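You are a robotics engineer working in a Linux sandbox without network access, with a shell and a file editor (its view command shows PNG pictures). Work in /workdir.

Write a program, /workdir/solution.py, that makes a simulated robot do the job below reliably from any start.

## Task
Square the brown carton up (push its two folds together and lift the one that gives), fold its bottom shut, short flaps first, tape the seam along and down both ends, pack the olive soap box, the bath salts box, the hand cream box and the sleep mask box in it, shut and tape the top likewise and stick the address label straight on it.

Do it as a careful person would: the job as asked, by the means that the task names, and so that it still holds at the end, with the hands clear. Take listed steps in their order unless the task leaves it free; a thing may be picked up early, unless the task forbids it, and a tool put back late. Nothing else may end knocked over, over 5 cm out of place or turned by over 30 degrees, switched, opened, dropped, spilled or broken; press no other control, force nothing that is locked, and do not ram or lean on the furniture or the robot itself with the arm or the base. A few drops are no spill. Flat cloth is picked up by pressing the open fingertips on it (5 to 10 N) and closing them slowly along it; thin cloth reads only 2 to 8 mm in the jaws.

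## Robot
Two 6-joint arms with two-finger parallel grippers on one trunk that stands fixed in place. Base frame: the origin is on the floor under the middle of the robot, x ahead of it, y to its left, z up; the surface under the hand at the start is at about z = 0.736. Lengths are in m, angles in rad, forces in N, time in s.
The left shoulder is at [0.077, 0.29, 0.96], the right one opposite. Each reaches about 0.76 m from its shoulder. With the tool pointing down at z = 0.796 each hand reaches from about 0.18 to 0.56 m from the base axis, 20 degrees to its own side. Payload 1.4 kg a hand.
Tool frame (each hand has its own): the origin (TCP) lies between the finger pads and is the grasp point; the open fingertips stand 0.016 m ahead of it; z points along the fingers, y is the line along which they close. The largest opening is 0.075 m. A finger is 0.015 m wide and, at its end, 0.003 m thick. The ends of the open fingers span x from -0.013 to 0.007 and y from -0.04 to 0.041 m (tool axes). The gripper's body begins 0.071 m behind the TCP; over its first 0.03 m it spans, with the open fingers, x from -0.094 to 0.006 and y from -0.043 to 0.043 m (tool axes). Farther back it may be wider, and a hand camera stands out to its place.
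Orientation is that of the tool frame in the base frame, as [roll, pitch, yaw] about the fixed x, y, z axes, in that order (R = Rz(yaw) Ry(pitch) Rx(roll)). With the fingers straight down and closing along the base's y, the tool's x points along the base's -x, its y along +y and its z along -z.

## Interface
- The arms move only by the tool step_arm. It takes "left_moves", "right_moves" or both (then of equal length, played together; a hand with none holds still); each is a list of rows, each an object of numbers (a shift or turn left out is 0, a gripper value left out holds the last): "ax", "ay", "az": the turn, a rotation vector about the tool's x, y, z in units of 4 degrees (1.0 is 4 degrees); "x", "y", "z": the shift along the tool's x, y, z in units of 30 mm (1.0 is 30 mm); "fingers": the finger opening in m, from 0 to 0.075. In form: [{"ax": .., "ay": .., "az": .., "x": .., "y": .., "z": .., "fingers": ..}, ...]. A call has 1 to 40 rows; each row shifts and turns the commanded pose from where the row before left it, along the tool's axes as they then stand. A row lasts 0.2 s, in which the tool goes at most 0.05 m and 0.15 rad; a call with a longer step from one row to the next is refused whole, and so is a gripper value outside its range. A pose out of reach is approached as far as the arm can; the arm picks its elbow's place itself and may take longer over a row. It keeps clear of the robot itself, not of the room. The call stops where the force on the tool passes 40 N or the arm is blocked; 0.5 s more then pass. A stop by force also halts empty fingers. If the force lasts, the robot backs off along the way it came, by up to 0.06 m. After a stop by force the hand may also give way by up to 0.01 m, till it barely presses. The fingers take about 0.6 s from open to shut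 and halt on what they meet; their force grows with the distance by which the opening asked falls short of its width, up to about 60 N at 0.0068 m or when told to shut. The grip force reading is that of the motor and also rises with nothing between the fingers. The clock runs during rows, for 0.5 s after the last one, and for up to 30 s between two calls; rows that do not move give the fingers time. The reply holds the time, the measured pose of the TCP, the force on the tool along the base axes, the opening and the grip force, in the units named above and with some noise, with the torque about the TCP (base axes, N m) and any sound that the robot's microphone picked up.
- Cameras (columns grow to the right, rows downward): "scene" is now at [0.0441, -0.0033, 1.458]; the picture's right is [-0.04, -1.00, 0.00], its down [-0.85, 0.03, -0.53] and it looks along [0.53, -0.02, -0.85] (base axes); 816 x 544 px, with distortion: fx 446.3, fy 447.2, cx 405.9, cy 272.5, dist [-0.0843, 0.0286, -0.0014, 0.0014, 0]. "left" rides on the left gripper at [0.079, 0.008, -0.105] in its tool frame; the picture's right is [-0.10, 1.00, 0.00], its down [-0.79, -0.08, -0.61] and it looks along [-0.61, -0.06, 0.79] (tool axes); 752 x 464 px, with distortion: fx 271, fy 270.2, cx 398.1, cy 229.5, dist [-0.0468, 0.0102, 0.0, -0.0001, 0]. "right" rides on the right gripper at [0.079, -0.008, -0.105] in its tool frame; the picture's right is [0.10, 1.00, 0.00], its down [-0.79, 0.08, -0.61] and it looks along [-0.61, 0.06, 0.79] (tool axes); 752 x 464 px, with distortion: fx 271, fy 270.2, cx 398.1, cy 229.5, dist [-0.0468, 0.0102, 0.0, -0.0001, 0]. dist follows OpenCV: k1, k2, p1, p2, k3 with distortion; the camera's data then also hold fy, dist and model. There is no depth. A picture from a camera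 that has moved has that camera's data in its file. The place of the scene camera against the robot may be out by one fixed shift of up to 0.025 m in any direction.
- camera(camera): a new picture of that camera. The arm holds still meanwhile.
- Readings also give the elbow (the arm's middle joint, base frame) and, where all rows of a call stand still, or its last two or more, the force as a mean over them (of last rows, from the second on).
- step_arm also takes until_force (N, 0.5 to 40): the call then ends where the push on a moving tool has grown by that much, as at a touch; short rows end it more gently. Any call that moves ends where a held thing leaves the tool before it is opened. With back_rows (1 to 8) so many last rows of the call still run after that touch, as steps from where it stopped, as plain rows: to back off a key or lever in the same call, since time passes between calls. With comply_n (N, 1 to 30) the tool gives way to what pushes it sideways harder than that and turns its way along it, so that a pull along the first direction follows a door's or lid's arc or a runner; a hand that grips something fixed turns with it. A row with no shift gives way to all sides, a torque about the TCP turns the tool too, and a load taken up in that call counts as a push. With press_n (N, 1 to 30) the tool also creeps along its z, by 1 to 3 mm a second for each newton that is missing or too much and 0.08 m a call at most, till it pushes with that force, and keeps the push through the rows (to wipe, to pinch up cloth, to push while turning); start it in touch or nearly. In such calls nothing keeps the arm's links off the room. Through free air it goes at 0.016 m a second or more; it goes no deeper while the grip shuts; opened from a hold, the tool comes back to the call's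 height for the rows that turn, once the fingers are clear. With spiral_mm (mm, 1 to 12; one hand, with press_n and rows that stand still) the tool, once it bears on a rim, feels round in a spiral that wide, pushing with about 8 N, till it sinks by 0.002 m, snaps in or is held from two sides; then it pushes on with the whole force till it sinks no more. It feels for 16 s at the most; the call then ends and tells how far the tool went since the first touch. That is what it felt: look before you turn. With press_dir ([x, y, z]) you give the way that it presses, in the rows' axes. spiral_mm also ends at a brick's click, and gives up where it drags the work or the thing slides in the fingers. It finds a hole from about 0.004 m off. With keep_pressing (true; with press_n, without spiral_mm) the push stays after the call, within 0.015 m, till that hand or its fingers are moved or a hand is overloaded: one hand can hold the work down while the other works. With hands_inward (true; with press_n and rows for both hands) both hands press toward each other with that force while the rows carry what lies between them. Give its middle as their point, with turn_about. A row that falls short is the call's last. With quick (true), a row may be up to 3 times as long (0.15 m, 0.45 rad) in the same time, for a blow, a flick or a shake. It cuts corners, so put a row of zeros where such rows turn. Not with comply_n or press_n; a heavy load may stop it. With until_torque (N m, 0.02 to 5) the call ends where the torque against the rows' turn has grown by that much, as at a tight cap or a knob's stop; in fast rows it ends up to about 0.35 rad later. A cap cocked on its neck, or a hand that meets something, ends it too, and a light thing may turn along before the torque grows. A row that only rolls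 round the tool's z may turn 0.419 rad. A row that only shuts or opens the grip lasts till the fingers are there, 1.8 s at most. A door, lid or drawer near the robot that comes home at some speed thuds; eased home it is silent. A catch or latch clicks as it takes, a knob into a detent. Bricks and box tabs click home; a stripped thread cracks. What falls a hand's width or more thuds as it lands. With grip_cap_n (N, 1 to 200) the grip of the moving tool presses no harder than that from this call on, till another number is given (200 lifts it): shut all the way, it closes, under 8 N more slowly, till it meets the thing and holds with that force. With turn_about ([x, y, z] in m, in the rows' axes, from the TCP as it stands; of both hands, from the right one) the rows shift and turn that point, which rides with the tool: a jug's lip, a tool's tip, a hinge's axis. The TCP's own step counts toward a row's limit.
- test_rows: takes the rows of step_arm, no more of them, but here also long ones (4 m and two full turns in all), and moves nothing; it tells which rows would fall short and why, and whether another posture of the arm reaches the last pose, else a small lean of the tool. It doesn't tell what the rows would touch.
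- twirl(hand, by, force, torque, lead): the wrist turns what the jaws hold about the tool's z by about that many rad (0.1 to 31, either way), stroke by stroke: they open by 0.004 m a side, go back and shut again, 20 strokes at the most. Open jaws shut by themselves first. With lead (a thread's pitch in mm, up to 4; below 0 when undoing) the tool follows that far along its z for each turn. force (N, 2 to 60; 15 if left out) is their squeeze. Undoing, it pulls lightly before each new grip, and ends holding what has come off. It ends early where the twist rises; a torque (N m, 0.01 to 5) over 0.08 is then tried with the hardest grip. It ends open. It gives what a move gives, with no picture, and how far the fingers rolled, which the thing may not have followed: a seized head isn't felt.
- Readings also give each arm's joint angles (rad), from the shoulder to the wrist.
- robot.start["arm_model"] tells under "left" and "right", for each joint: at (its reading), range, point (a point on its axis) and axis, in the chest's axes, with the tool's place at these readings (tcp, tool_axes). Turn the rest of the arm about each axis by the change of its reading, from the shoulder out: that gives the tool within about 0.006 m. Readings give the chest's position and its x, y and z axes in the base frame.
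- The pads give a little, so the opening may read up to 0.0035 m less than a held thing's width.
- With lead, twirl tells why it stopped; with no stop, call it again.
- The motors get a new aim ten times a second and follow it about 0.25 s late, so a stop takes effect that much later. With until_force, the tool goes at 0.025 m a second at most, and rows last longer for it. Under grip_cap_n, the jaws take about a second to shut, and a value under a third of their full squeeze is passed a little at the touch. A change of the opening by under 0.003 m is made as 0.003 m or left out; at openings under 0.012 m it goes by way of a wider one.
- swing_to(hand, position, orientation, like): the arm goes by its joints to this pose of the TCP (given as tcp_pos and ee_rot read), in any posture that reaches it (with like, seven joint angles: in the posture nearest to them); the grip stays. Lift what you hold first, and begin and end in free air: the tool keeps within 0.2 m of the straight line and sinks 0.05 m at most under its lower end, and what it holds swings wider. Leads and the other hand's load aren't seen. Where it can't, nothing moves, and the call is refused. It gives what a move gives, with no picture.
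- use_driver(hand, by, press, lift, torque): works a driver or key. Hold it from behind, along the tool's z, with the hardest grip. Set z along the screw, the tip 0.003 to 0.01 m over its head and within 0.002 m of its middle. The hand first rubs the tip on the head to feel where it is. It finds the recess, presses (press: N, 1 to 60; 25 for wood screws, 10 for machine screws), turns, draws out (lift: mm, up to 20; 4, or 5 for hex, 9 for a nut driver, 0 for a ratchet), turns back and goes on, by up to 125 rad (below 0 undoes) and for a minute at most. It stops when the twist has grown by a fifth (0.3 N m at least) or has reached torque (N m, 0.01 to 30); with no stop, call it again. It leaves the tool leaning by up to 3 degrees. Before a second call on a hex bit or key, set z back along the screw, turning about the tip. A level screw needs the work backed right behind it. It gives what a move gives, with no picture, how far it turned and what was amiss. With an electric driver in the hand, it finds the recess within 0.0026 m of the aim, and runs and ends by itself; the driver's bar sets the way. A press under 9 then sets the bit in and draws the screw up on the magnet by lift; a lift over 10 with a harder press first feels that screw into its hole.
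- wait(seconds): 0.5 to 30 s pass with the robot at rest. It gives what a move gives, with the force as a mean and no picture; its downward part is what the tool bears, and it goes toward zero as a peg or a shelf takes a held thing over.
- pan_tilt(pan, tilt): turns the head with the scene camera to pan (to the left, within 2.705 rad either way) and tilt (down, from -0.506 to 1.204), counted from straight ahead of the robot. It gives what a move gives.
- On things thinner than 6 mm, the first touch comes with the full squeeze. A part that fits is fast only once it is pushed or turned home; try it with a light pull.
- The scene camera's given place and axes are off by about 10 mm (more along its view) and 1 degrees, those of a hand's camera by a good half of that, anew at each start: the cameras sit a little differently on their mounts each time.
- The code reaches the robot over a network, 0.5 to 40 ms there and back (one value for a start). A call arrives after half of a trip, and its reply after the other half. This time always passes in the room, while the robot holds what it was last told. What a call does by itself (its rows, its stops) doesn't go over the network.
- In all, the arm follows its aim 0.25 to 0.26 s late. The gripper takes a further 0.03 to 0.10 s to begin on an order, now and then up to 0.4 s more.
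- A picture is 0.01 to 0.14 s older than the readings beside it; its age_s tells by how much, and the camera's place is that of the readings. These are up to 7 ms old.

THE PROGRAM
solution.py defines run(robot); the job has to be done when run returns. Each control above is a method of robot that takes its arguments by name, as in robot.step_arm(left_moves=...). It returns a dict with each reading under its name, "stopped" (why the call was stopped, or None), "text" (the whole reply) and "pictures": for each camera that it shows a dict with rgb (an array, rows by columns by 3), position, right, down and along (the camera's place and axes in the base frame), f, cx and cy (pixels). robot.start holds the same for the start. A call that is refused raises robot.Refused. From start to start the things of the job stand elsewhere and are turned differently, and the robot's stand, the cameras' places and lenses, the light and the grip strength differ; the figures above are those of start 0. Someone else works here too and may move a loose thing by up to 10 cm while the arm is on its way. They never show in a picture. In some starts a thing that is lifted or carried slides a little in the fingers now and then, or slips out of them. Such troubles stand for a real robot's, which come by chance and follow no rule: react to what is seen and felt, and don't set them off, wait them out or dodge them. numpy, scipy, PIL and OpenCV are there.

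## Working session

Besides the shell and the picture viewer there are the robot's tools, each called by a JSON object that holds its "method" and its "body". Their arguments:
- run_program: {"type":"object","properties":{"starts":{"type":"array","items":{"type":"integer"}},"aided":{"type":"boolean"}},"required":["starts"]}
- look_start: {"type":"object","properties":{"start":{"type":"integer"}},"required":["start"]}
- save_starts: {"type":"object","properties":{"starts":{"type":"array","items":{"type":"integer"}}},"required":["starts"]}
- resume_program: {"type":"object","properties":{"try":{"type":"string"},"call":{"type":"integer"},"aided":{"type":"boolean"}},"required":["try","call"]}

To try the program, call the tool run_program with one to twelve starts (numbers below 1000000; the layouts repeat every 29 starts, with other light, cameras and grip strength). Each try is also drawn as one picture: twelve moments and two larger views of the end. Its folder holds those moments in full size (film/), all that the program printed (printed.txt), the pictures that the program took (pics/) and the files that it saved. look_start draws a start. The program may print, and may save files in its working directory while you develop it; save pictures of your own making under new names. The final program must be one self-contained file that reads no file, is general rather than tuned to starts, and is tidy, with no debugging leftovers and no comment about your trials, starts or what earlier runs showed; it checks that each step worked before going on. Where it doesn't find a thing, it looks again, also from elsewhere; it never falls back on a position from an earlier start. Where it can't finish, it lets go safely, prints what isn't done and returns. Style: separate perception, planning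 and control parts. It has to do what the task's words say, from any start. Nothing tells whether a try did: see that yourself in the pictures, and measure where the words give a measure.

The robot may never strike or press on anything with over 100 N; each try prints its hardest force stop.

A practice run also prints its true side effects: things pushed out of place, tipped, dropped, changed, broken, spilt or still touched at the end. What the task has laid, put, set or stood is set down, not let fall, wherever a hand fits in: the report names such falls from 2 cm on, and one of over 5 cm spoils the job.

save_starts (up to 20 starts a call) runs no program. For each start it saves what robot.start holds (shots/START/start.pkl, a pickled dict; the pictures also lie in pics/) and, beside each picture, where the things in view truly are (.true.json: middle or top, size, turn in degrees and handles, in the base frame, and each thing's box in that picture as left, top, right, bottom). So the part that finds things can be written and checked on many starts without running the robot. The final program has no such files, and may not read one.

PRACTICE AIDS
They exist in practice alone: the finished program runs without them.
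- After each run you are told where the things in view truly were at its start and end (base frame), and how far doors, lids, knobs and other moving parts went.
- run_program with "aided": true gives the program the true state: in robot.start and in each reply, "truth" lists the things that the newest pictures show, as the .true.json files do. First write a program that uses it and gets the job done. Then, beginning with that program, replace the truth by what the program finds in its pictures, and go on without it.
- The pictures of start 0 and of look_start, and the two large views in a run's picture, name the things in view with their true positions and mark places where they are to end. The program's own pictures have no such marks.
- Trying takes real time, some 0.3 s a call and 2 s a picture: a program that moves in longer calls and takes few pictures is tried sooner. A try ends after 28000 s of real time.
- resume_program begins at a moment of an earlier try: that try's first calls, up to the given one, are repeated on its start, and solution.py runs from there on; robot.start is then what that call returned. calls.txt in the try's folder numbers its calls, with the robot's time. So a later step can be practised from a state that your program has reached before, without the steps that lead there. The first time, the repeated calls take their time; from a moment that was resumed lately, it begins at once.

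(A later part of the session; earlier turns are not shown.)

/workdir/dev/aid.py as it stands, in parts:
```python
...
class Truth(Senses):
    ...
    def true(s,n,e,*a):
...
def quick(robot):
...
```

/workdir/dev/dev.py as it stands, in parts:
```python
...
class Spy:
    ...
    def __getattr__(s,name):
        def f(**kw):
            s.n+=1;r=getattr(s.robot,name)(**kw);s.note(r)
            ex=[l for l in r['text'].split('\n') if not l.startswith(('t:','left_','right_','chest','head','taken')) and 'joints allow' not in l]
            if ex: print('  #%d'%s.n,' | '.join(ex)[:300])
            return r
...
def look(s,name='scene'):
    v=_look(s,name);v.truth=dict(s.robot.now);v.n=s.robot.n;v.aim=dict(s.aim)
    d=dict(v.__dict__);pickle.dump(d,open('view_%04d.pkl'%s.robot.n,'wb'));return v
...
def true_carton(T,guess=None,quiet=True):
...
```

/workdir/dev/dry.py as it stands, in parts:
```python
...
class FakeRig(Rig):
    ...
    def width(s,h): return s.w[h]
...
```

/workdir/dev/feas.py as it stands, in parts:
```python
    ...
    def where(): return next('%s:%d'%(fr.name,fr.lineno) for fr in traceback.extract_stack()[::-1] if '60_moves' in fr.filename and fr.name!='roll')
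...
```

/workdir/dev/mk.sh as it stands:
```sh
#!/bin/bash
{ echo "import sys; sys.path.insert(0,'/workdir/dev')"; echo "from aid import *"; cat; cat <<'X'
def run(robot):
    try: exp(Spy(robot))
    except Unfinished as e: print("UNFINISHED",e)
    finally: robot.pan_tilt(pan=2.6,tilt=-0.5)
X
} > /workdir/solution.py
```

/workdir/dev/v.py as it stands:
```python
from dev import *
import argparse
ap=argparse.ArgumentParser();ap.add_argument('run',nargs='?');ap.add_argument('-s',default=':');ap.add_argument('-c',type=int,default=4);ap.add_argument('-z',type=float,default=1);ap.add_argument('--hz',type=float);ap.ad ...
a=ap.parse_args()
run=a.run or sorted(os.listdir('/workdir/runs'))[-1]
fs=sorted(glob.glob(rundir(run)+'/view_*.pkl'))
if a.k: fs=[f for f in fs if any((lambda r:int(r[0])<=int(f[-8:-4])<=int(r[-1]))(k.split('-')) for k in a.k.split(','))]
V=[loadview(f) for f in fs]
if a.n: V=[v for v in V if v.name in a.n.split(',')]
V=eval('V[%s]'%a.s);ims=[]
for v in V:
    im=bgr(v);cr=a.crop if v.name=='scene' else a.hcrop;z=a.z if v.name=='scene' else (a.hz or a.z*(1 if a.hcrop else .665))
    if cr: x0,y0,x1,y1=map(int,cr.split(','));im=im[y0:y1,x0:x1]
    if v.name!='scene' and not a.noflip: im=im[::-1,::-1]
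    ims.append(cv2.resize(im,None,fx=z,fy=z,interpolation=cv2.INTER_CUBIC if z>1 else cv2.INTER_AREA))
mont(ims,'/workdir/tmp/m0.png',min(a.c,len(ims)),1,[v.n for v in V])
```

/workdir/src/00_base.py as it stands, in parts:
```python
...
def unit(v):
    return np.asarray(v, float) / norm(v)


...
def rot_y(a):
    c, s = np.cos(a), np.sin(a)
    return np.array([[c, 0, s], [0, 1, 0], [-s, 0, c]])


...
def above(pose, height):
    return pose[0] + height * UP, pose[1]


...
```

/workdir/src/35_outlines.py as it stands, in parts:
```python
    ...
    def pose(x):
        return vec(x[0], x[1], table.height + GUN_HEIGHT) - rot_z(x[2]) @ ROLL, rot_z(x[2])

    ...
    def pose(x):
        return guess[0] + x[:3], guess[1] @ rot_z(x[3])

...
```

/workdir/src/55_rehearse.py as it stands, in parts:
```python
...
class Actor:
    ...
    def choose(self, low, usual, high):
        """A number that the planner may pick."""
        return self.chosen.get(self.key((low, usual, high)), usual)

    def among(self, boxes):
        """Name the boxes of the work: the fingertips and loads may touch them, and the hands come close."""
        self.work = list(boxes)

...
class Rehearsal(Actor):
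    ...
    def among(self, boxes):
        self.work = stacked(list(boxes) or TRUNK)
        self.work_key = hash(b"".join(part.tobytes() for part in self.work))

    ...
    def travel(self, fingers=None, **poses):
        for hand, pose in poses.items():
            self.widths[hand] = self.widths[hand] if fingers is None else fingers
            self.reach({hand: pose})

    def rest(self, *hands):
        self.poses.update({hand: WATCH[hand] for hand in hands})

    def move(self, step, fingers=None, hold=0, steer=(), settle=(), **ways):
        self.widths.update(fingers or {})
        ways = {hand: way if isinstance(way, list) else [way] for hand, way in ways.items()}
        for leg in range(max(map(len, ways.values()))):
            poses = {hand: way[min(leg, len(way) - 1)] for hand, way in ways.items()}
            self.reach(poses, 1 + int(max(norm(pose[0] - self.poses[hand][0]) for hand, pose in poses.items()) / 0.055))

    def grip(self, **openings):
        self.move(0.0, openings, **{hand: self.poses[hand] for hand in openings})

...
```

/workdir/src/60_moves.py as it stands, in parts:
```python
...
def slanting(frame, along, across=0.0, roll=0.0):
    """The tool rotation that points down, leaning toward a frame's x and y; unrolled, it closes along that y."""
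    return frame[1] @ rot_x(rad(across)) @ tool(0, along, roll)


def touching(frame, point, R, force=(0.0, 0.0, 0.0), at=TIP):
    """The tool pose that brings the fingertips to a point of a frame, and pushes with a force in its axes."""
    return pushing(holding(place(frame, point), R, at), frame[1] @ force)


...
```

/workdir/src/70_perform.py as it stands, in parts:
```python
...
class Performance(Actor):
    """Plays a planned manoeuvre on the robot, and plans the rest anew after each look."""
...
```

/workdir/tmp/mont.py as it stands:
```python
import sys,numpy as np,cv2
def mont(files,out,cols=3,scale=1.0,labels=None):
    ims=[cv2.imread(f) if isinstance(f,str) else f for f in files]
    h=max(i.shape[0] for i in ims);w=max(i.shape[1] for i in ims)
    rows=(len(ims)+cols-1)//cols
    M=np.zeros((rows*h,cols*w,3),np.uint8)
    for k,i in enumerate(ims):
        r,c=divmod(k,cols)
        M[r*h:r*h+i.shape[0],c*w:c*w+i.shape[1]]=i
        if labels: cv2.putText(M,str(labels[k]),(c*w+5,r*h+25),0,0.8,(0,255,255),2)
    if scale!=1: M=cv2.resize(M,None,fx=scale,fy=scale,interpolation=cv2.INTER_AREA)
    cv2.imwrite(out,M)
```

{"method": "run_program", "body": {"starts": [0,14,7], "aided": true}}

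```text
start 0: the program ran to its end; ended at 37 s after 27 calls; force stops 1, the hardest at 40 N; side effects: none; picture: runs/063_start0/film.png
truly, at the start (base frame, m): brown carton middle [0.432, -0.17, 0.738], turned -104.0 degrees; olive soap box middle [0.35, 0.076, 0.752], turned 108.0 degrees; brown carton inside top [0.389, -0.159, 0.82], turned -104.0 degrees; bath salts box middle [0.347, 0.195, 0.757], turned -50.0 degrees; hand cream box middle [0.48, 0.068, 0.752], turned -93.0 degrees; sleep mask box middle [0.474, 0.229, 0.75], turned -176.0 degrees; address label middle [0.607, 0.041, 0.811], turned -107.0 degrees; brown carton left bottom flap middle [0.355, -0.119, 0.745], turned to 0.0 degrees (shut 90.0, open 0.0); brown carton front bottom flap middle [0.343, -0.148, 0.738], turned to 0.0 degrees (shut 90.0, open 0.0); brown carton left wall middle [0.439, -0.14, 0.745], turned to 2.0 degrees (shut 90.0, open 0.0); brown carton back bottom flap middle [0.305, -0.303, 0.747], turned to 0.0 degrees (shut 90.0, open 0.0); brown carton back wall middle [0.394, -0.325, 0.747], turned to 178.0 degrees (shut 90.0, open 0.0); brown carton left top flap middle [0.524, -0.161, 0.745], turned to 0.0 degrees (shut 90.0, open 0.0); brown carton front top flap middle [0.521, -0.192, 0.738], turned to 0.0 degrees (shut 90.0, open 0.0); brown carton back top flap middle [0.482, -0.347, 0.747], turned to 0.0 degrees (shut 90.0, open 0.0); twine spool middle [0.457, 0.327, 0.778], turned -95.0 degrees
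truly, at the end (base frame, m): brown carton middle [0.432, -0.165, 0.738], turned -104.0 degrees; olive soap box middle [0.35, 0.076, 0.752], turned 108.0 degrees; brown carton inside top [0.388, -0.155, 0.82], turned -104.0 degrees; bath salts box middle [0.347, 0.195, 0.757], turned -50.0 degrees; hand cream box middle [0.48, 0.068, 0.752], turned -93.0 degrees; sleep mask box middle [0.474, 0.229, 0.75], turned -176.0 degrees; address label middle [0.607, 0.041, 0.811], turned -107.0 degrees; brown carton right wall middle [0.387, -0.35, 0.741], turned to 2.0 degrees (shut 90.0, open 0.0); brown carton left wall middle [0.439, -0.136, 0.745], turned to 2.0 degrees (shut 90.0, open 0.0); brown carton back wall middle [0.394, -0.321, 0.747], turned to 178.0 degrees (shut 90.0, open 0.0); brown carton left bottom flap middle [0.354, -0.115, 0.745], turned to 0.0 degrees (shut 90.0, open 0.0); brown carton right bottom flap middle [0.302, -0.329, 0.741], turned to -0.0 degrees (shut 90.0, open 0.0); brown carton left top flap middle [0.524, -0.157, 0.745], turned to 0.0 degrees (shut 90.0, open 0.0); red tape gun middle [0.449, -0.53, 0.765], turned 14.0 degrees; brown carton back bottom flap middle [0.305, -0.299, 0.747], turned to 0.0 degrees (shut 90.0, open 0.0); brown carton front bottom flap middle [0.343, -0.144, 0.738], turned to 0.1 degrees (shut 90.0, open 0.0)
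truly, parts that move: brown carton left bottom flap turns from 90 (shut) to 0 (open) degrees: 0 at the start, 0 to 0 on the way, 0 at the end; brown carton front bottom flap turns from 90 (shut) to 0 (open) degrees: 0 at the start, 0 to 0.2 on the way, 0.1 at the end; brown carton left wall turns from 90 (shut) to 0 (open) degrees: 2 at the start, 2 to 2 on the way, 2 at the end; brown carton back bottom flap turns from 90 (shut) to 0 (open) degrees: 0 at the start, 0 to 0 on the way, 0 at the end; brown carton back wall turns from 90 (shut) to 0 (open) degrees: 178 at the start, 178 to 178 on the way, 178 at the end; brown carton left top flap turns from 90 (shut) to 0 (open) degrees: 0 at the start, 0 to 0 on the way, 0 at the end; brown carton front top flap turns from 90 (shut) to 0 (open) degrees: 0 at the start, 0 to 0.1 on the way, 0.1 at the end; brown carton back top flap turns from 90 (shut) to 0 (open) degrees: 0 at the start, 0 to 0 on the way, 0 at the end
{'left': np.float64(19.11808605550753), 'right': np.float64(13.027864359714545)}
24 24 z 0.6 2.2 z 1.5 2.7 10:2/376 15:2/375 20:2/373 25:2/372 30:2/369
  #24 stops so far: 1, the hardest at 40 N | stopped in row 3 (left hand): the force on the tool passed its limit at 40 N (the readings are from after the stop); the commanded pose is now the measured one
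  #25 stops so far: 1, the hardest at 40 N
  #26 stops so far: 1, the hardest at 40 N
UNFINISHED an arm was stopped: stopped in row 3 (left hand): the force on the tool passed its limit at 40 N (the readings are from after the stop); the commanded pose is now the measured one

start 14: the program ran to its end; ended at 47 s after 32 calls; force stops 0; side effects: none; picture: runs/063_start14/film.png
truly, at the start (base frame, m): brown carton middle [0.415, -0.135, 0.743], turned -92.0 degrees; olive soap box middle [0.365, 0.076, 0.757], turned 79.0 degrees; brown carton inside top [0.371, -0.133, 0.824], turned -92.0 degrees; bath salts box middle [0.437, 0.221, 0.763], turned 77.0 degrees; hand cream box middle [0.474, 0.082, 0.757], turned 60.0 degrees; sleep mask box middle [0.337, 0.208, 0.755], turned 159.0 degrees; address label middle [0.608, 0.067, 0.816], turned -90.0 degrees; brown carton left bottom flap middle [0.329, -0.101, 0.749], turned to 0.0 degrees (shut 90.0, open 0.0); brown carton front bottom flap middle [0.324, -0.131, 0.743], turned to 0.0 degrees (shut 90.0, open 0.0); brown carton left wall middle [0.416, -0.104, 0.749], turned to 2.0 degrees (shut 90.0, open 0.0); brown carton back bottom flap middle [0.318, -0.291, 0.752], turned to 0.0 degrees (shut 90.0, open 0.0); brown carton back wall middle [0.409, -0.294, 0.752], turned to 178.0 degrees (shut 90.0, open 0.0); brown carton left top flap middle [0.504, -0.108, 0.749], turned to 0.0 degrees (shut 90.0, open 0.0); twine spool middle [0.407, 0.32, 0.786], turned -87.0 degrees; brown carton front top flap middle [0.507, -0.138, 0.743], turned to 0.0 degrees (shut 90.0, open 0.0); brown carton back top flap middle [0.5, -0.298, 0.752], turned to 0.0 degrees (shut 90.0, open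 0.0)
truly, at the end (base frame, m): brown carton middle [0.415, -0.117, 0.743], turned -93.0 degrees; olive soap box middle [0.365, 0.076, 0.757], turned 79.0 degrees; brown carton inside top [0.371, -0.115, 0.824], turned -93.0 degrees; bath salts box middle [0.437, 0.221, 0.763], turned 77.0 degrees; hand cream box middle [0.474, 0.082, 0.757], turned 60.0 degrees; sleep mask box middle [0.337, 0.208, 0.755], turned 159.0 degrees; address label middle [0.608, 0.067, 0.816], turned -90.0 degrees; brown carton left wall middle [0.417, -0.087, 0.749], turned to 2.0 degrees (shut 90.0, open 0.0); brown carton right wall middle [0.407, -0.307, 0.746], turned to 2.0 degrees (shut 90.0, open 0.0); red tape gun middle [0.476, -0.514, 0.77], turned 8.0 degrees; brown carton left bottom flap middle [0.329, -0.083, 0.749], turned to -0.0 degrees (shut 90.0, open 0.0); brown carton left top flap middle [0.504, -0.091, 0.749], turned to -0.0 degrees (shut 90.0, open 0.0); brown carton back wall middle [0.408, -0.277, 0.752], turned to 178.0 degrees (shut 90.0, open 0.0); brown carton right bottom flap middle [0.32, -0.303, 0.746], turned to -0.0 degrees (shut 90.0, open 0.0); brown carton front bottom flap middle [0.324, -0.113, 0.743], turned to 0.1 degrees (shut 90.0, open 0.0); brown carton front top flap middle [0.507, -0.121, 0.743], turned to 0.0 degrees (shut 90.0, open 0.0)
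truly, parts that move: brown carton left bottom flap turns from 90 (shut) to 0 (open) degrees: 0 at the start, 0 to 0 on the way, -0 at the end; brown carton front bottom flap turns from 90 (shut) to 0 (open) degrees: 0 at the start, 0 to 0.1 on the way, 0.1 at the end; brown carton left wall turns from 90 (shut) to 0 (open) degrees: 2 at the start, 2 to 12.1 on the way, 2 at the end; brown carton back bottom flap turns from 90 (shut) to 0 (open) degrees: 0 at the start, 0 to 0 on the way, -0 at the end; brown carton back wall turns from 90 (shut) to 0 (open) degrees: 178 at the start, 167.9 to 178 on the way, 178 at the end; brown carton left top flap turns from 90 (shut) to 0 (open) degrees: 0 at the start, 0 to 0 on the way, -0 at the end; brown carton front top flap turns from 90 (shut) to 0 (open) degrees: 0 at the start, 0 to 0 on the way, 0 at the end; brown carton back top flap turns from 90 (shut) to 0 (open) degrees: 0 at the start, 0 to 0 on the way, -0 at the end
{'left': np.float64(9.497728389340317), 'right': np.float64(16.20593100739531)}
24 24 z -0.5 0.6 z -0.7 1.4 10:2/376 15:2/375 20:2/374 25:2/372 30:12/368
32 24 z -1.0 0.6 z -0.4 1.6 10:2/376 15:2/375 20:2/373 25:2/372 30:10/369
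32 32 no room [1.12 0.94] [-0.003 -0.003]
40 32 no room [0.98 0.94] [-0.008 -0.003]
40 40 no room [0.98 0.83] [-0.008 -0.011]
48 40 no room [0.84 0.83] [-0.013 -0.011]

start 7: the program ran to its end; ended at 53 s after 42 calls; force stops 2, the hardest at 55 N; side effects: none; picture: runs/063_start7/film.png
truly, at the start (base frame, m): brown carton middle [0.39, -0.135, 0.744], turned -87.0 degrees; olive soap box middle [0.34, 0.112, 0.756], turned 162.0 degrees; brown carton inside top [0.345, -0.138, 0.826], turned -87.0 degrees; bath salts box middle [0.647, 0.137, 0.761], turned -68.0 degrees; hand cream box middle [0.493, 0.272, 0.756], turned 65.0 degrees; sleep mask box middle [0.347, 0.201, 0.754], turned -9.0 degrees; address label middle [0.444, 0.111, 0.817], turned -92.0 degrees; brown carton left bottom flap middle [0.301, -0.11, 0.751], turned to 0.0 degrees (shut 90.0, open 0.0); brown carton left wall middle [0.388, -0.105, 0.751], turned to 2.0 degrees (shut 90.0, open 0.0); brown carton front bottom flap middle [0.299, -0.14, 0.744], turned to 0.0 degrees (shut 90.0, open 0.0); label feeder middle [0.47, 0.11, 0.78], turned -92.0 degrees; twine spool middle [0.428, 0.365, 0.784], turned -88.0 degrees; brown carton left top flap middle [0.476, -0.101, 0.751], turned to 0.0 degrees (shut 90.0, open 0.0); brown carton front top flap middle [0.481, -0.131, 0.744], turned to 0.0 degrees (shut 90.0, open 0.0); brown carton back bottom flap middle [0.306, -0.3, 0.754], turned to 0.0 degrees (shut 90.0, open 0.0); brown carton back wall middle [0.398, -0.295, 0.754], turned to 178.0 degrees (shut 90.0, open 0.0)
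truly, at the end (base frame, m): brown carton middle [0.384, -0.126, 0.744], turned -86.0 degrees; olive soap box middle [0.34, 0.112, 0.756], turned 162.0 degrees; brown carton inside top [0.339, -0.13, 0.826], turned -86.0 degrees; bath salts box middle [0.647, 0.137, 0.761], turned -68.0 degrees; hand cream box middle [0.493, 0.272, 0.756], turned 65.0 degrees; sleep mask box middle [0.347, 0.201, 0.754], turned -9.0 degrees; address label middle [0.444, 0.111, 0.817], turned -92.0 degrees; brown carton left wall middle [0.382, -0.096, 0.751], turned to 2.0 degrees (shut 90.0, open 0.0); brown carton right wall middle [0.398, -0.316, 0.747], turned to 2.0 degrees (shut 90.0, open 0.0); brown carton left bottom flap middle [0.295, -0.103, 0.751], turned to 0.1 degrees (shut 90.0, open 0.0); brown carton back wall middle [0.395, -0.286, 0.754], turned to 178.0 degrees (shut 90.0, open 0.0); brown carton right bottom flap middle [0.31, -0.322, 0.747], turned to 0.2 degrees (shut 90.0, open 0.0); brown carton left top flap middle [0.469, -0.09, 0.751], turned to 0.1 degrees (shut 90.0, open 0.0); brown carton front bottom flap middle [0.293, -0.133, 0.744], turned to 0.1 degrees (shut 90.0, open 0.0); brown carton back top flap middle [0.486, -0.279, 0.753], turned to 0.1 degrees (shut 90.0, open 0.0); red tape gun middle [0.541, -0.467, 0.771], turned 28.0 degrees
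truly, parts that move: brown carton left bottom flap turns from 90 (shut) to 0 (open) degrees: 0 at the start, 0 to 0.1 on the way, 0.1 at the end; brown carton left wall turns from 90 (shut) to 0 (open) degrees: 2 at the start, 2 to 2 on the way, 2 at the end; brown carton front bottom flap turns from 90 (shut) to 0 (open) degrees: 0 at the start, 0 to 0.1 on the way, 0.1 at the end; brown carton left top flap turns from 90 (shut) to 0 (open) degrees: 0 at the start, 0 to 0.1 on the way, 0.1 at the end; brown carton front top flap turns from 90 (shut) to 0 (open) degrees: 0 at the start, 0 to 0.1 on the way, 0.1 at the end; brown carton back bottom flap turns from 90 (shut) to 0 (open) degrees: 0 at the start, 0 to 0.2 on the way, 0.2 at the end; brown carton back wall turns from 90 (shut) to 0 (open) degrees: 178 at the start, 178 to 178 on the way, 178 at the end; brown carton back top flap turns from 90 (shut) to 0 (open) degrees: 0 at the start, 0 to 0.1 on the way, 0.1 at the end
{'left': np.float64(38.91393384052668), 'right': np.float64(1.5399425290278685)}
  #16 stops so far: 1, the hardest at 41 N | stopped in row 2 (left hand): the force on the tool passed its limit at 41 N (the readings are from after the stop); the commanded pose is now the measured one
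  #17 stops so far: 1, the hardest at 41 N
  #18 stops so far: 1, the hardest at 41 N
24 24 z 3.7 -1.9 z 3.9 -1.6 10:2/378 15:2/378 20:2/377 25:2/377 stop
  #19 stops so far: 1, the hardest at 41 N
  #20 stops so far: 1, the hardest at 41 N
  #21 stops so far: 1, the hardest at 41 N
  #22 stops so far: 1, the hardest at 41 N
  #23 stops so far: 1, the hardest at 41 N
  #24 stops so far: 1, the hardest at 41 N
  #25 stops so far: 1, the hardest at 41 N
  #26 stops so far: 1, the hardest at 41 N
  #27 stops so far: 1, the hardest at 41 N
  #28 stops so far: 1, the hardest at 41 N
  #29 stops so far: 1, the hardest at 41 N
  #30 stops so far: 1, the hardest at 41 N
  #31 stops so far: 1, the hardest at 41 N
32 24 z 4.1 -1.9 z 4.6 -0.7 10:2/379 15:2/378 20:2/378 25:2/378 30:2/376
  #32 stops so far: 1, the hardest at 41 N
  #33 stops so far: 1, the hardest at 41 N
  #34 stops so far: 1, the hardest at 41 N
  #35 stops so far: 1, the hardest at 41 N
  #36 stops so far: 1, the hardest at 41 N
  #37 stops so far: 1, the hardest at 41 N
  #38 stops so far: 1, the hardest at 41 N
  #39 stops so far: 2, the hardest at 55 N | stopped in row 3 (left hand): the force on the tool passed its limit at 55 N (the readings are from after the stop); the commanded pose is now the measured one
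  #40 stops so far: 2, the hardest at 55 N
  #41 stops so far: 2, the hardest at 55 N
UNFINISHED an arm was stopped: stopped in row 3 (left hand): the force on the tool passed its limit at 55 N (the readings are from after the stop); the commanded pose is now the measured one
```

```bash
cd /workdir && sed -i "s/'chest','head','taken'))/'chest','head','taken','stops so far'))/" dev/dev.py
dev/mk.sh <<'E'
def exp(robot):
    J=quick(robot);rig=J.rig;flat=J.flat
    plan=J.plan(["carton"],partial(open_up,flat=flat),attempts=1);do=Performance(rig,J.senses,plan)
    across={h:do.choose(-10,0,40) for h in HANDS}
    def th():
        T=robot.now;return T['brown carton right wall']['now'] if 'brown carton right wall' in T else 180-T['brown carton back wall']['now']
    ll=lr=22
    for wl,wr in ((4,4),(8,8),(12,12),(8,4),(4,8),(0,0)):
        def left(x,z,f): return touching(flat,(x,0,z),slanting(flat,ll,across['left'],-90),f)
        def right(x,z,f): return touching(flat,(x,0,z),slanting(flat,-lr,across['right'],-90),f)
        do.among([(above(flat,.007),FLAT_HALF)]);a,b=.193+wl/2000,.193+wr/2000;za,zb=.001+wl*.00019,.001+wr*.00019
        do.travel(0.,left=left(-a-.009,.022,(0,0,0)),right=right(b+.009,.022,(0,0,0)))
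        rig.grip(left=wl/1000,right=wr/1000)
        do.move(.006,left=left(-a-.009,za,(0,0,-3)),right=right(b+.009,zb,(0,0,-3)))
        o=['w',*np.round([rig.width(h)*1000 for h in HANDS],1),'z',*np.round([rig.lag(h)[2]*1000 for h in HANDS],1)]
        do.move(.004,left=left(-a,za,(8,0,-3)),right=right(b,zb,(-8,0,-2)))
        o+=['z',*np.round([rig.lag(h)[2]*1000 for h in HANDS],1)]
        if wl==wr: rig.look('left');rig.look('right')
        x,_,z=vec(.03,0,BOARD)+rot_y(-rad(7))@(b-.03,0,zb-.004)
        try:
            for F in (8,12,16,20,24,27):
                push=-F*unit((x+.19,0,z))
                do.move(.008,left=left(-a,za,(-push[0],0,-2-F/20)),right=right(x,z,push));o.append('%d:%.0f/%.0f'%(F,th(),1000*(norm(rig.where('left')-rig.where('right'))-(rig.width('left')+rig.width('right'))*.46)))
                if th()>7: break
        except Unfinished as e: o.append('stop')
        print(wl,wr,*o,'w',*np.round([rig.width(h)*1000 for h in HANDS],1),'h %.0f'%((true_carton(robot.now).pose[0][2]-flat[0][2])*1000))
        do.move(.008,left=left(-a,za,(3,0,-2)),right=right(b,.006,(-3,0,0)))
        do.move(.008,left=[left(-.215,.004,(0,0,0)),left(-.215,.03,(0,0,0))],right=[right(.215,.006,(0,0,0)),right(.215,.03,(0,0,0))])
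        J.senses.now=robot.now;flat=J.senses.true('flat',flat)
        if th()>2.5: print(' rest',th())
    J.rest(ASIDE)
E
```

```text
(no output)
```

{"method": "run_program", "body": {"starts": [0,14], "aided": true}}

```text
start 0: the program ran to its end; ended at 126 s after 103 calls; force stops 0; side effects: none; picture: runs/064_start0/film.png
truly, at the start (base frame, m): brown carton middle [0.432, -0.17, 0.738], turned -104.0 degrees; olive soap box middle [0.35, 0.076, 0.752], turned 108.0 degrees; brown carton inside top [0.389, -0.159, 0.82], turned -104.0 degrees; bath salts box middle [0.347, 0.195, 0.757], turned -50.0 degrees; hand cream box middle [0.48, 0.068, 0.752], turned -93.0 degrees; sleep mask box middle [0.474, 0.229, 0.75], turned -176.0 degrees; address label middle [0.607, 0.041, 0.811], turned -107.0 degrees; brown carton left bottom flap middle [0.355, -0.119, 0.745], turned to 0.0 degrees (shut 90.0, open 0.0); brown carton front bottom flap middle [0.343, -0.148, 0.738], turned to 0.0 degrees (shut 90.0, open 0.0); brown carton left wall middle [0.439, -0.14, 0.745], turned to 2.0 degrees (shut 90.0, open 0.0); brown carton back bottom flap middle [0.305, -0.303, 0.747], turned to 0.0 degrees (shut 90.0, open 0.0); brown carton back wall middle [0.394, -0.325, 0.747], turned to 178.0 degrees (shut 90.0, open 0.0); brown carton left top flap middle [0.524, -0.161, 0.745], turned to 0.0 degrees (shut 90.0, open 0.0); brown carton front top flap middle [0.521, -0.192, 0.738], turned to 0.0 degrees (shut 90.0, open 0.0); brown carton back top flap middle [0.482, -0.347, 0.747], turned to 0.0 degrees (shut 90.0, open 0.0); twine spool middle [0.457, 0.327, 0.778], turned -95.0 degrees
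truly, at the end (base frame, m): brown carton middle [0.443, -0.153, 0.738], turned -103.0 degrees; brown carton inside top [0.4, -0.142, 0.82], turned -103.0 degrees; hand cream box middle [0.48, 0.068, 0.752], turned -93.0 degrees; address label middle [0.607, 0.041, 0.811], turned -107.0 degrees; note pad middle [0.351, -0.738, 0.742], turned -103.0 degrees; brown carton right bottom flap middle [0.314, -0.318, 0.741], turned to -0.0 degrees (shut 90.0, open 0.0); red tape gun middle [0.449, -0.53, 0.765], turned 14.0 degrees; brown carton back bottom flap middle [0.318, -0.287, 0.747], turned to 0.0 degrees (shut 90.0, open 0.0); brown carton right wall middle [0.4, -0.338, 0.741], turned to 2.0 degrees (shut 90.0, open 0.0); brown carton back wall middle [0.406, -0.308, 0.747], turned to 178.0 degrees (shut 90.0, open 0.0); brown carton right top flap middle [0.485, -0.358, 0.741], turned to -0.0 degrees (shut 90.0, open 0.0)
truly, parts that move: brown carton left bottom flap turns from 90 (shut) to 0 (open) degrees: 0 at the start, 0 to 0 on the way, 0 at the end; brown carton front bottom flap turns from 90 (shut) to 0 (open) degrees: 0 at the start, 0 to 0 on the way, 0 at the end; brown carton left wall turns from 90 (shut) to 0 (open) degrees: 2 at the start, 2 to 9.4 on the way, 2 at the end; brown carton back bottom flap turns from 90 (shut) to 0 (open) degrees: 0 at the start, 0 to 0 on the way, 0 at the end; brown carton back wall turns from 90 (shut) to 0 (open) degrees: 178 at the start, 170.7 to 178 on the way, 178 at the end; brown carton left top flap turns from 90 (shut) to 0 (open) degrees: 0 at the start, 0 to 0 on the way, 0 at the end; brown carton front top flap turns from 90 (shut) to 0 (open) degrees: 0 at the start, 0 to 0 on the way, 0 at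 the end; brown carton back top flap turns from 90 (shut) to 0 (open) degrees: 0 at the start, 0 to 0 on the way, 0 at the end
4 4 w 4.0 3.8 z 1.4 2.9 z 2.0 3.4 8:2/380 12:2/379 16:2/377 20:2/377 24:2/376 27:2/375 w 2.1 2.1 h 17
8 8 w 8.0 7.8 z 1.2 2.8 z 5.4 4.1 8:2/369 12:2/369 16:2/367 20:2/365 24:2/364 27:2/363 w 9.7 6.1 h 17
12 12 w 12.0 12.0 z 0.9 2.6 z 4.3 3.2 8:2/366 12:2/364 16:2/363 20:2/361 24:9/359 w 13.2 10.3 h 18
8 4 w 8.0 3.8 z 1.0 2.6 z 5.1 3.9 8:2/369 12:2/368 16:2/367 20:2/365 24:2/364 27:2/363 w 9.7 2.1 h 18
4 8 w 4.0 8.0 z 0.8 2.6 z 2.0 2.9 8:2/380 12:2/379 16:2/378 20:2/376 24:2/375 27:2/373 w 2.1 6.1 h 16
0 0 w 0.0 0.0 z 0.6 2.3 z 3.6 2.4 8:2/377 12:2/376 16:2/375 20:2/373 24:2/372 27:2/371 w 0.0 0.0 h 18

start 14: the program ran to its end; ended at 132 s after 105 calls; force stops 0; side effects: none; picture: runs/064_start14/film.png
truly, at the start (base frame, m): brown carton middle [0.415, -0.135, 0.743], turned -92.0 degrees; olive soap box middle [0.365, 0.076, 0.757], turned 79.0 degrees; brown carton inside top [0.371, -0.133, 0.824], turned -92.0 degrees; bath salts box middle [0.437, 0.221, 0.763], turned 77.0 degrees; hand cream box middle [0.474, 0.082, 0.757], turned 60.0 degrees; sleep mask box middle [0.337, 0.208, 0.755], turned 159.0 degrees; address label middle [0.608, 0.067, 0.816], turned -90.0 degrees; brown carton left bottom flap middle [0.329, -0.101, 0.749], turned to 0.0 degrees (shut 90.0, open 0.0); brown carton front bottom flap middle [0.324, -0.131, 0.743], turned to 0.0 degrees (shut 90.0, open 0.0); brown carton left wall middle [0.416, -0.104, 0.749], turned to 2.0 degrees (shut 90.0, open 0.0); brown carton back bottom flap middle [0.318, -0.291, 0.752], turned to 0.0 degrees (shut 90.0, open 0.0); brown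 carton back wall middle [0.409, -0.294, 0.752], turned to 178.0 degrees (shut 90.0, open 0.0); brown carton left top flap middle [0.504, -0.108, 0.749], turned to 0.0 degrees (shut 90.0, open 0.0); twine spool middle [0.407, 0.32, 0.786], turned -87.0 degrees; brown carton front top flap middle [0.507, -0.138, 0.743], turned to 0.0 degrees (shut 90.0, open 0.0); brown carton back top flap middle [0.5, -0.298, 0.752], turned to 0.0 degrees (shut 90.0, open 0.0)
truly, at the end (base frame, m): brown carton middle [0.424, -0.092, 0.743], turned -94.0 degrees; olive soap box middle [0.365, 0.076, 0.757], turned 79.0 degrees; brown carton inside top [0.38, -0.089, 0.824], turned -94.0 degrees; hand cream box middle [0.479, 0.094, 0.757], turned 58.0 degrees; brown carton right bottom flap middle [0.324, -0.276, 0.746], turned to -0.0 degrees (shut 90.0, open 0.0); red tape gun middle [0.476, -0.514, 0.77], turned 8.0 degrees; brown carton back bottom flap middle [0.322, -0.245, 0.752], turned to 0.0 degrees (shut 90.0, open 0.0); note pad middle [0.462, -0.748, 0.747], turned -95.0 degrees; brown carton right wall middle [0.411, -0.282, 0.746], turned to 2.0 degrees (shut 90.0, open 0.0)
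truly, parts that move: brown carton left bottom flap turns from 90 (shut) to 0 (open) degrees: 0 at the start, 0 to 0 on the way, 0 at the end; brown carton front bottom flap turns from 90 (shut) to 0 (open) degrees: 0 at the start, 0 to 0 on the way, 0 at the end; brown carton left wall turns from 90 (shut) to 0 (open) degrees: 2 at the start, 2 to 8.5 on the way, 2 at the end; brown carton back bottom flap turns from 90 (shut) to 0 (open) degrees: 0 at the start, 0 to 0 on the way, 0 at the end; brown carton back wall turns from 90 (shut) to 0 (open) degrees: 178 at the start, 171.5 to 178 on the way, 178 at the end; brown carton left top flap turns from 90 (shut) to 0 (open) degrees: 0 at the start, 0 to 0 on the way, 0 at the end; brown carton front top flap turns from 90 (shut) to 0 (open) degrees: 0 at the start, 0 to 0.1 on the way, 0.1 at the end; brown carton back top flap turns from 90 (shut) to 0 (open) degrees: 0 at the start, 0 to 0 on the way, 0 at the end
4 4 w 4.1 4.1 z -0.5 1.3 z 4.2 2.3 8:2/372 12:2/371 16:2/370 20:2/369 24:2/368 27:2/366 w 5.6 1.9 h 18
8 8 w 8.1 7.8 z -0.4 0.7 z 2.7 2.8 8:2/368 12:2/368 16:2/367 20:2/365 24:2/363 27:2/362 w 10.0 5.9 h 18
12 12 w 11.8 11.8 z -0.9 0.7 z 1.4 1.8 8:2/365 12:2/363 16:2/363 20:2/361 24:3/360 27:8/359 w 13.3 10.0 h 17
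8 4 w 7.8 3.7 z 2.6 1.1 z 2.3 1.8 8:2/375 12:2/367 16:2/365 20:2/364 24:2/362 27:2/361 w 9.6 1.9 h 18
4 8 w 3.7 7.8 z 4.0 1.0 z -0.2 1.6 8:2/378 12:2/377 16:2/376 20:2/375 24:8/373 w 1.9 6.3 h 16
0 0 w 0.0 0.0 z -1.0 0.6 z 1.7 1.2 8:2/376 12:2/375 16:2/373 20:2/373 24:2/371 27:2/370 w 0.0 0.0 h 18
```

```bash
cd /workdir && python3 dev/v.py 064_start0 --hcrop 340,165,460,255 --hz 4 -c 4
```

```text
(no output)
```

View /workdir/tmp/m0.png

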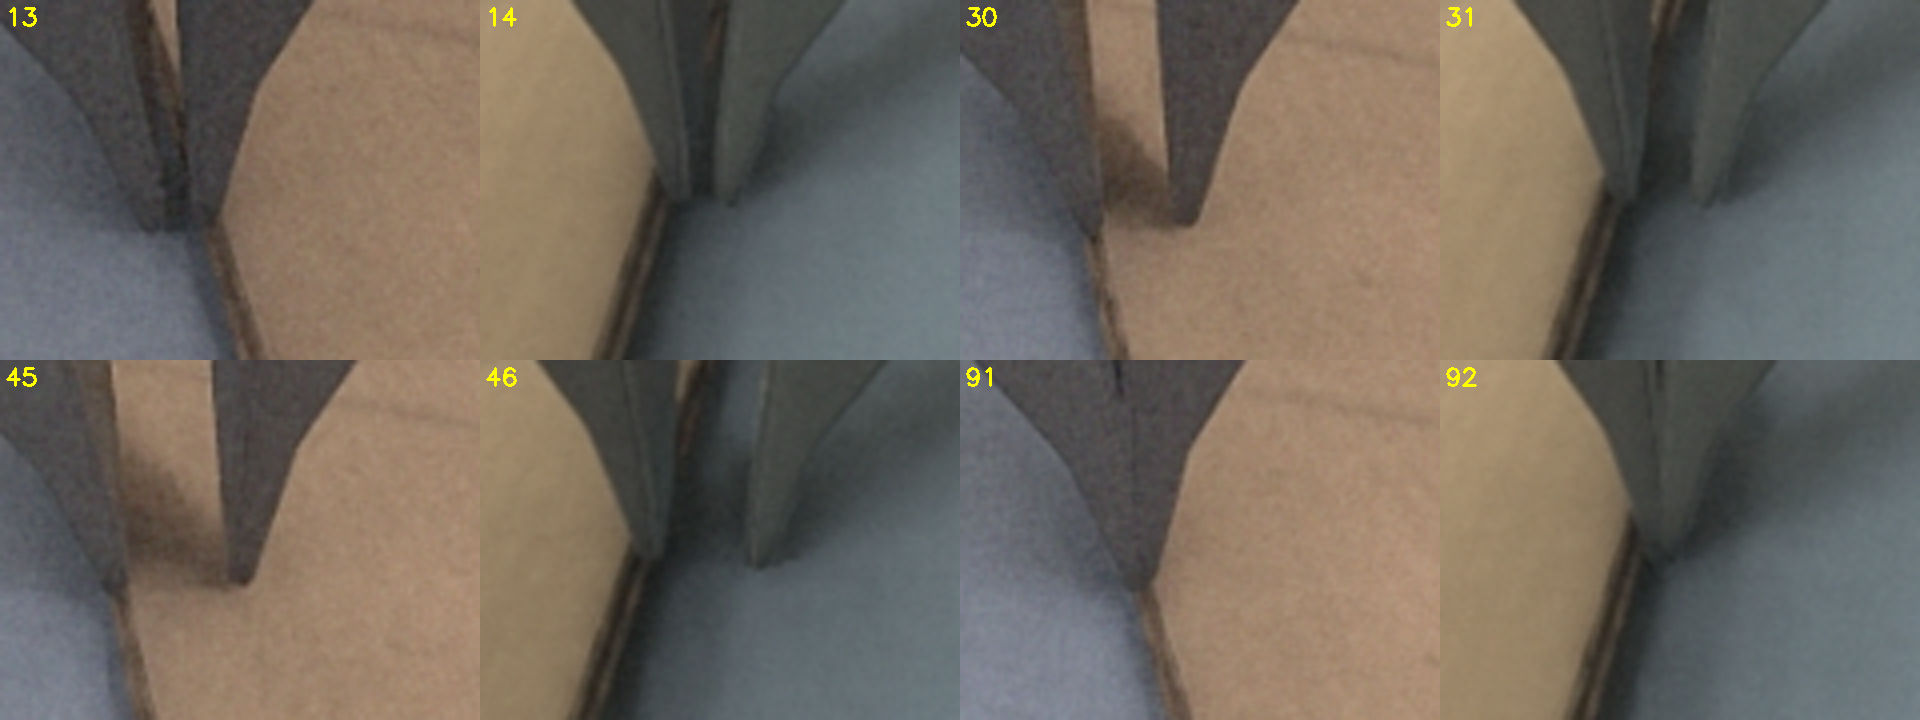

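```bash
cd /workdir && python3 - <<'E'
s=open('solution.py').read()
s=s.replace("((4,4),(8,8),(12,12),(8,4),(4,8),(0,0))","((4,4),(7,7),(10,10),(4,8),(4,12),(0,8))")
s=s.replace("left(-a-.009,za,(0,0,-3)),right=right(b+.009,zb,(0,0,-3)))","left(-a-.009,za,(0,0,-2)),right=right(b+.009,zb,(0,0,-2)))")
s=s.replace("        do.move(.004,left=left(-a,za,(8,0,-3))","        do.move(.004,left=left(-a+.012,za,(0,0,-1.5)),right=right(b-.012,zb,(0,0,-1.5)));o+=['z',*np.round([rig.lag(h)[2]*1000 for h in HANDS],1),'%.0f'%(1000*(norm(rig.where('left')-rig.where('right'))-(rig.width('left')+rig.width('right'))*.46))]\n        do.move(.004,left=left(-a,za,(8,0,-3))")
open('solution.py','w').write(s)
E
```

```text
(no output)
```

{"method": "run_program", "body": {"starts": [0,14], "aided": true}}

```text
start 0: the program ran to its end; ended at 138 s after 108 calls; force stops 0; side effects: none; picture: runs/065_start0/film.png
truly, at the start (base frame, m): brown carton middle [0.432, -0.17, 0.738], turned -104.0 degrees; olive soap box middle [0.35, 0.076, 0.752], turned 108.0 degrees; brown carton inside top [0.389, -0.159, 0.82], turned -104.0 degrees; bath salts box middle [0.347, 0.195, 0.757], turned -50.0 degrees; hand cream box middle [0.48, 0.068, 0.752], turned -93.0 degrees; sleep mask box middle [0.474, 0.229, 0.75], turned -176.0 degrees; address label middle [0.607, 0.041, 0.811], turned -107.0 degrees; brown carton left bottom flap middle [0.355, -0.119, 0.745], turned to 0.0 degrees (shut 90.0, open 0.0); brown carton front bottom flap middle [0.343, -0.148, 0.738], turned to 0.0 degrees (shut 90.0, open 0.0); brown carton left wall middle [0.439, -0.14, 0.745], turned to 2.0 degrees (shut 90.0, open 0.0); brown carton back bottom flap middle [0.305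, -0.303, 0.747], turned to 0.0 degrees (shut 90.0, open 0.0); brown carton back wall middle [0.394, -0.325, 0.747], turned to 178.0 degrees (shut 90.0, open 0.0); brown carton left top flap middle [0.524, -0.161, 0.745], turned to 0.0 degrees (shut 90.0, open 0.0); brown carton front top flap middle [0.521, -0.192, 0.738], turned to 0.0 degrees (shut 90.0, open 0.0); brown carton back top flap middle [0.482, -0.347, 0.747], turned to 0.0 degrees (shut 90.0, open 0.0); twine spool middle [0.457, 0.327, 0.778], turned -95.0 degrees
truly, at the end (base frame, m): brown carton middle [0.435, -0.164, 0.738], turned -106.0 degrees; brown carton inside top [0.392, -0.152, 0.82], turned -106.0 degrees; hand cream box middle [0.48, 0.068, 0.752], turned -93.0 degrees; address label middle [0.607, 0.041, 0.811], turned -107.0 degrees; brown carton right bottom flap middle [0.298, -0.323, 0.741], turned to -0.0 degrees (shut 90.0, open 0.0); note pad middle [0.351, -0.738, 0.742], turned -103.0 degrees; brown carton back bottom flap middle [0.302, -0.293, 0.747], turned to -0.0 degrees (shut 90.0, open 0.0); red tape gun middle [0.449, -0.53, 0.765], turned 14.0 degrees; brown carton right wall middle [0.382, -0.347, 0.741], turned to 2.0 degrees (shut 90.0, open 0.0); brown carton back wall middle [0.39, -0.318, 0.747], turned to 178.0 degrees (shut 90.0, open 0.0); brown carton right top flap middle [0.466, -0.371, 0.741], turned to -0.0 degrees (shut 90.0, open 0.0); brown carton back top flap middle [0.478, -0.344, 0.747], turned to -0.0 degrees (shut 90.0, open 0.0)
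truly, parts that move: brown carton left bottom flap turns from 90 (shut) to 0 (open) degrees: 0 at the start, 0 to 0 on the way, -0 at the end; brown carton front bottom flap turns from 90 (shut) to 0 (open) degrees: 0 at the start, 0 to 0.3 on the way, 0.3 at the end; brown carton left wall turns from 90 (shut) to 0 (open) degrees: 2 at the start, 2 to 10.3 on the way, 2 at the end; brown carton back bottom flap turns from 90 (shut) to 0 (open) degrees: 0 at the start, 0 to 0 on the way, -0 at the end; brown carton back wall turns from 90 (shut) to 0 (open) degrees: 178 at the start, 169.7 to 178 on the way, 178 at the end; brown carton left top flap turns from 90 (shut) to 0 (open) degrees: 0 at the start, 0 to 0 on the way, -0 at the end; brown carton front top flap turns from 90 (shut) to 0 (open) degrees: 0 at the start, 0 to 0.4 on the way, 0.4 at the end; brown carton back top flap turns from 90 (shut) to 0 (open) degrees: 0 at the start, 0 to 0 on the way, -0 at the end
4 4 w 4.0 4.0 z 1.4 3.0 z 1.3 2.8 389 z 2.5 3.0 8:2/380 12:2/379 16:2/378 20:2/377 24:2/376 27:2/375 w 2.1 2.1 h 18
7 7 w 5.9 5.9 z 1.1 2.6 z 1.3 2.3 402 z 1.8 3.1 8:2/380 12:2/379 16:2/378 20:2/377 24:2/376 27:2/374 w 4.2 4.2 h 16
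10 10 w 10.1 9.9 z 1.0 2.6 z 0.6 2.3 405 z 2.2 2.8 8:2/380 12:2/379 16:2/377 20:2/377 24:10/374 w 8.4 8.4 h 18
4 8 w 4.0 8.0 z 1.4 3.0 z 1.4 2.3 397 z 2.6 3.2 8:2/380 12:2/379 16:2/378 20:2/376 24:2/375 27:2/374 w 2.1 6.1 h 16
4 12 w 4.0 12.0 z 1.2 2.6 z 1.1 2.2 399 z 2.3 2.9 8:2/380 12:2/379 16:2/378 20:2/377 24:8/375 w 2.3 10.3 h 16
0 8 w 0.0 8.0 z 0.9 2.9 z 0.8 2.9 394 z 2.3 3.3 8:2/379 12:2/378 16:2/377 20:2/375 24:2/374 27:10/373 w 0.0 6.3 h 19

start 14: the program ran to its end; ended at 127 s after 98 calls; force stops 0; side effects: none; picture: runs/065_start14/film.png
truly, at the start (base frame, m): brown carton middle [0.415, -0.135, 0.743], turned -92.0 degrees; olive soap box middle [0.365, 0.076, 0.757], turned 79.0 degrees; brown carton inside top [0.371, -0.133, 0.824], turned -92.0 degrees; bath salts box middle [0.437, 0.221, 0.763], turned 77.0 degrees; hand cream box middle [0.474, 0.082, 0.757], turned 60.0 degrees; sleep mask box middle [0.337, 0.208, 0.755], turned 159.0 degrees; address label middle [0.608, 0.067, 0.816], turned -90.0 degrees; brown carton left bottom flap middle [0.329, -0.101, 0.749], turned to 0.0 degrees (shut 90.0, open 0.0); brown carton front bottom flap middle [0.324, -0.131, 0.743], turned to 0.0 degrees (shut 90.0, open 0.0); brown carton left wall middle [0.416, -0.104, 0.749], turned to 2.0 degrees (shut 90.0, open 0.0); brown carton back bottom flap middle [0.318, -0.291, 0.752], turned to 0.0 degrees (shut 90.0, open 0.0); brown carton back wall middle [0.409, -0.294, 0.752], turned to 178.0 degrees (shut 90.0, open 0.0); brown carton left top flap middle [0.504, -0.108, 0.749], turned to 0.0 degrees (shut 90.0, open 0.0); twine spool middle [0.407, 0.32, 0.786], turned -87.0 degrees; brown carton front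 top flap middle [0.507, -0.138, 0.743], turned to 0.0 degrees (shut 90.0, open 0.0); brown carton back top flap middle [0.5, -0.298, 0.752], turned to 0.0 degrees (shut 90.0, open 0.0)
truly, at the end (base frame, m): brown carton middle [0.435, -0.107, 0.743], turned -98.0 degrees; olive soap box middle [0.365, 0.076, 0.757], turned 79.0 degrees; brown carton inside top [0.391, -0.101, 0.824], turned -98.0 degrees; hand cream box middle [0.475, 0.085, 0.757], turned 61.0 degrees; brown carton right bottom flap middle [0.323, -0.284, 0.746], turned to 0.0 degrees (shut 90.0, open 0.0); red tape gun middle [0.476, -0.514, 0.77], turned 8.0 degrees; brown carton back bottom flap middle [0.323, -0.254, 0.752], turned to 0.0 degrees (shut 90.0, open 0.0); brown carton right wall middle [0.409, -0.296, 0.746], turned to 2.0 degrees (shut 90.0, open 0.0); note pad middle [0.462, -0.748, 0.747], turned -95.0 degrees; brown carton back wall middle [0.413, -0.266, 0.752], turned to 178.0 degrees (shut 90.0, open 0.0)
truly, parts that move: brown carton left bottom flap turns from 90 (shut) to 0 (open) degrees: 0 at the start, 0 to 0 on the way, 0 at the end; brown carton front bottom flap turns from 90 (shut) to 0 (open) degrees: 0 at the start, 0 to 0.4 on the way, 0.3 at the end; brown carton left wall turns from 90 (shut) to 0 (open) degrees: 2 at the start, 2 to 10.2 on the way, 2 at the end; brown carton back bottom flap turns from 90 (shut) to 0 (open) degrees: 0 at the start, 0 to 0 on the way, 0 at the end; brown carton back wall turns from 90 (shut) to 0 (open) degrees: 178 at the start, 169.8 to 178 on the way, 178 at the end; brown carton left top flap turns from 90 (shut) to 0 (open) degrees: 0 at the start, 0 to 0 on the way, -0 at the end; brown carton front top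 flap turns from 90 (shut) to 0 (open) degrees: 0 at the start, 0 to 0 on the way, 0 at the end; brown carton back top flap turns from 90 (shut) to 0 (open) degrees: 0 at the start, 0 to 0 on the way, -0 at the end
4 4 w 4.1 4.1 z -0.3 1.2 z -0.5 1.5 399 z 0.9 1.0 8:2/380 12:2/378 16:2/377 20:2/377 24:2/376 27:2/375 w 1.9 1.9 h 19
7 7 w 5.9 5.9 z -0.3 1.0 z -0.7 1.4 397 z 0.4 1.0 8:2/379 12:2/378 16:2/377 20:2/376 24:2/376 27:10/373 w 3.7 4.1 h 19
10 10 w 10.0 10.0 z -0.2 1.0 z -0.6 1.2 396 z 0.4 1.5 8:2/380 12:2/379 16:2/377 20:9/376 w 8.5 8.5 h 17
4 8 w 4.1 7.8 z -0.4 1.1 z -0.5 1.6 394 z 0.2 1.2 8:2/380 12:2/378 16:10/376 w 3.0 7.0 h 19
4 12 w 4.1 11.8 z -0.5 1.0 z -0.8 1.0 395 z -0.1 1.6 8:2/379 12:2/377 16:9/375 w 3.0 10.7 h 17
0 8 w 0.0 7.8 z -1.2 1.0 z -0.8 1.3 392 z 0.3 1.3 8:2/378 12:2/377 16:2/376 20:9/373 w 0.0 6.7 h 17
```

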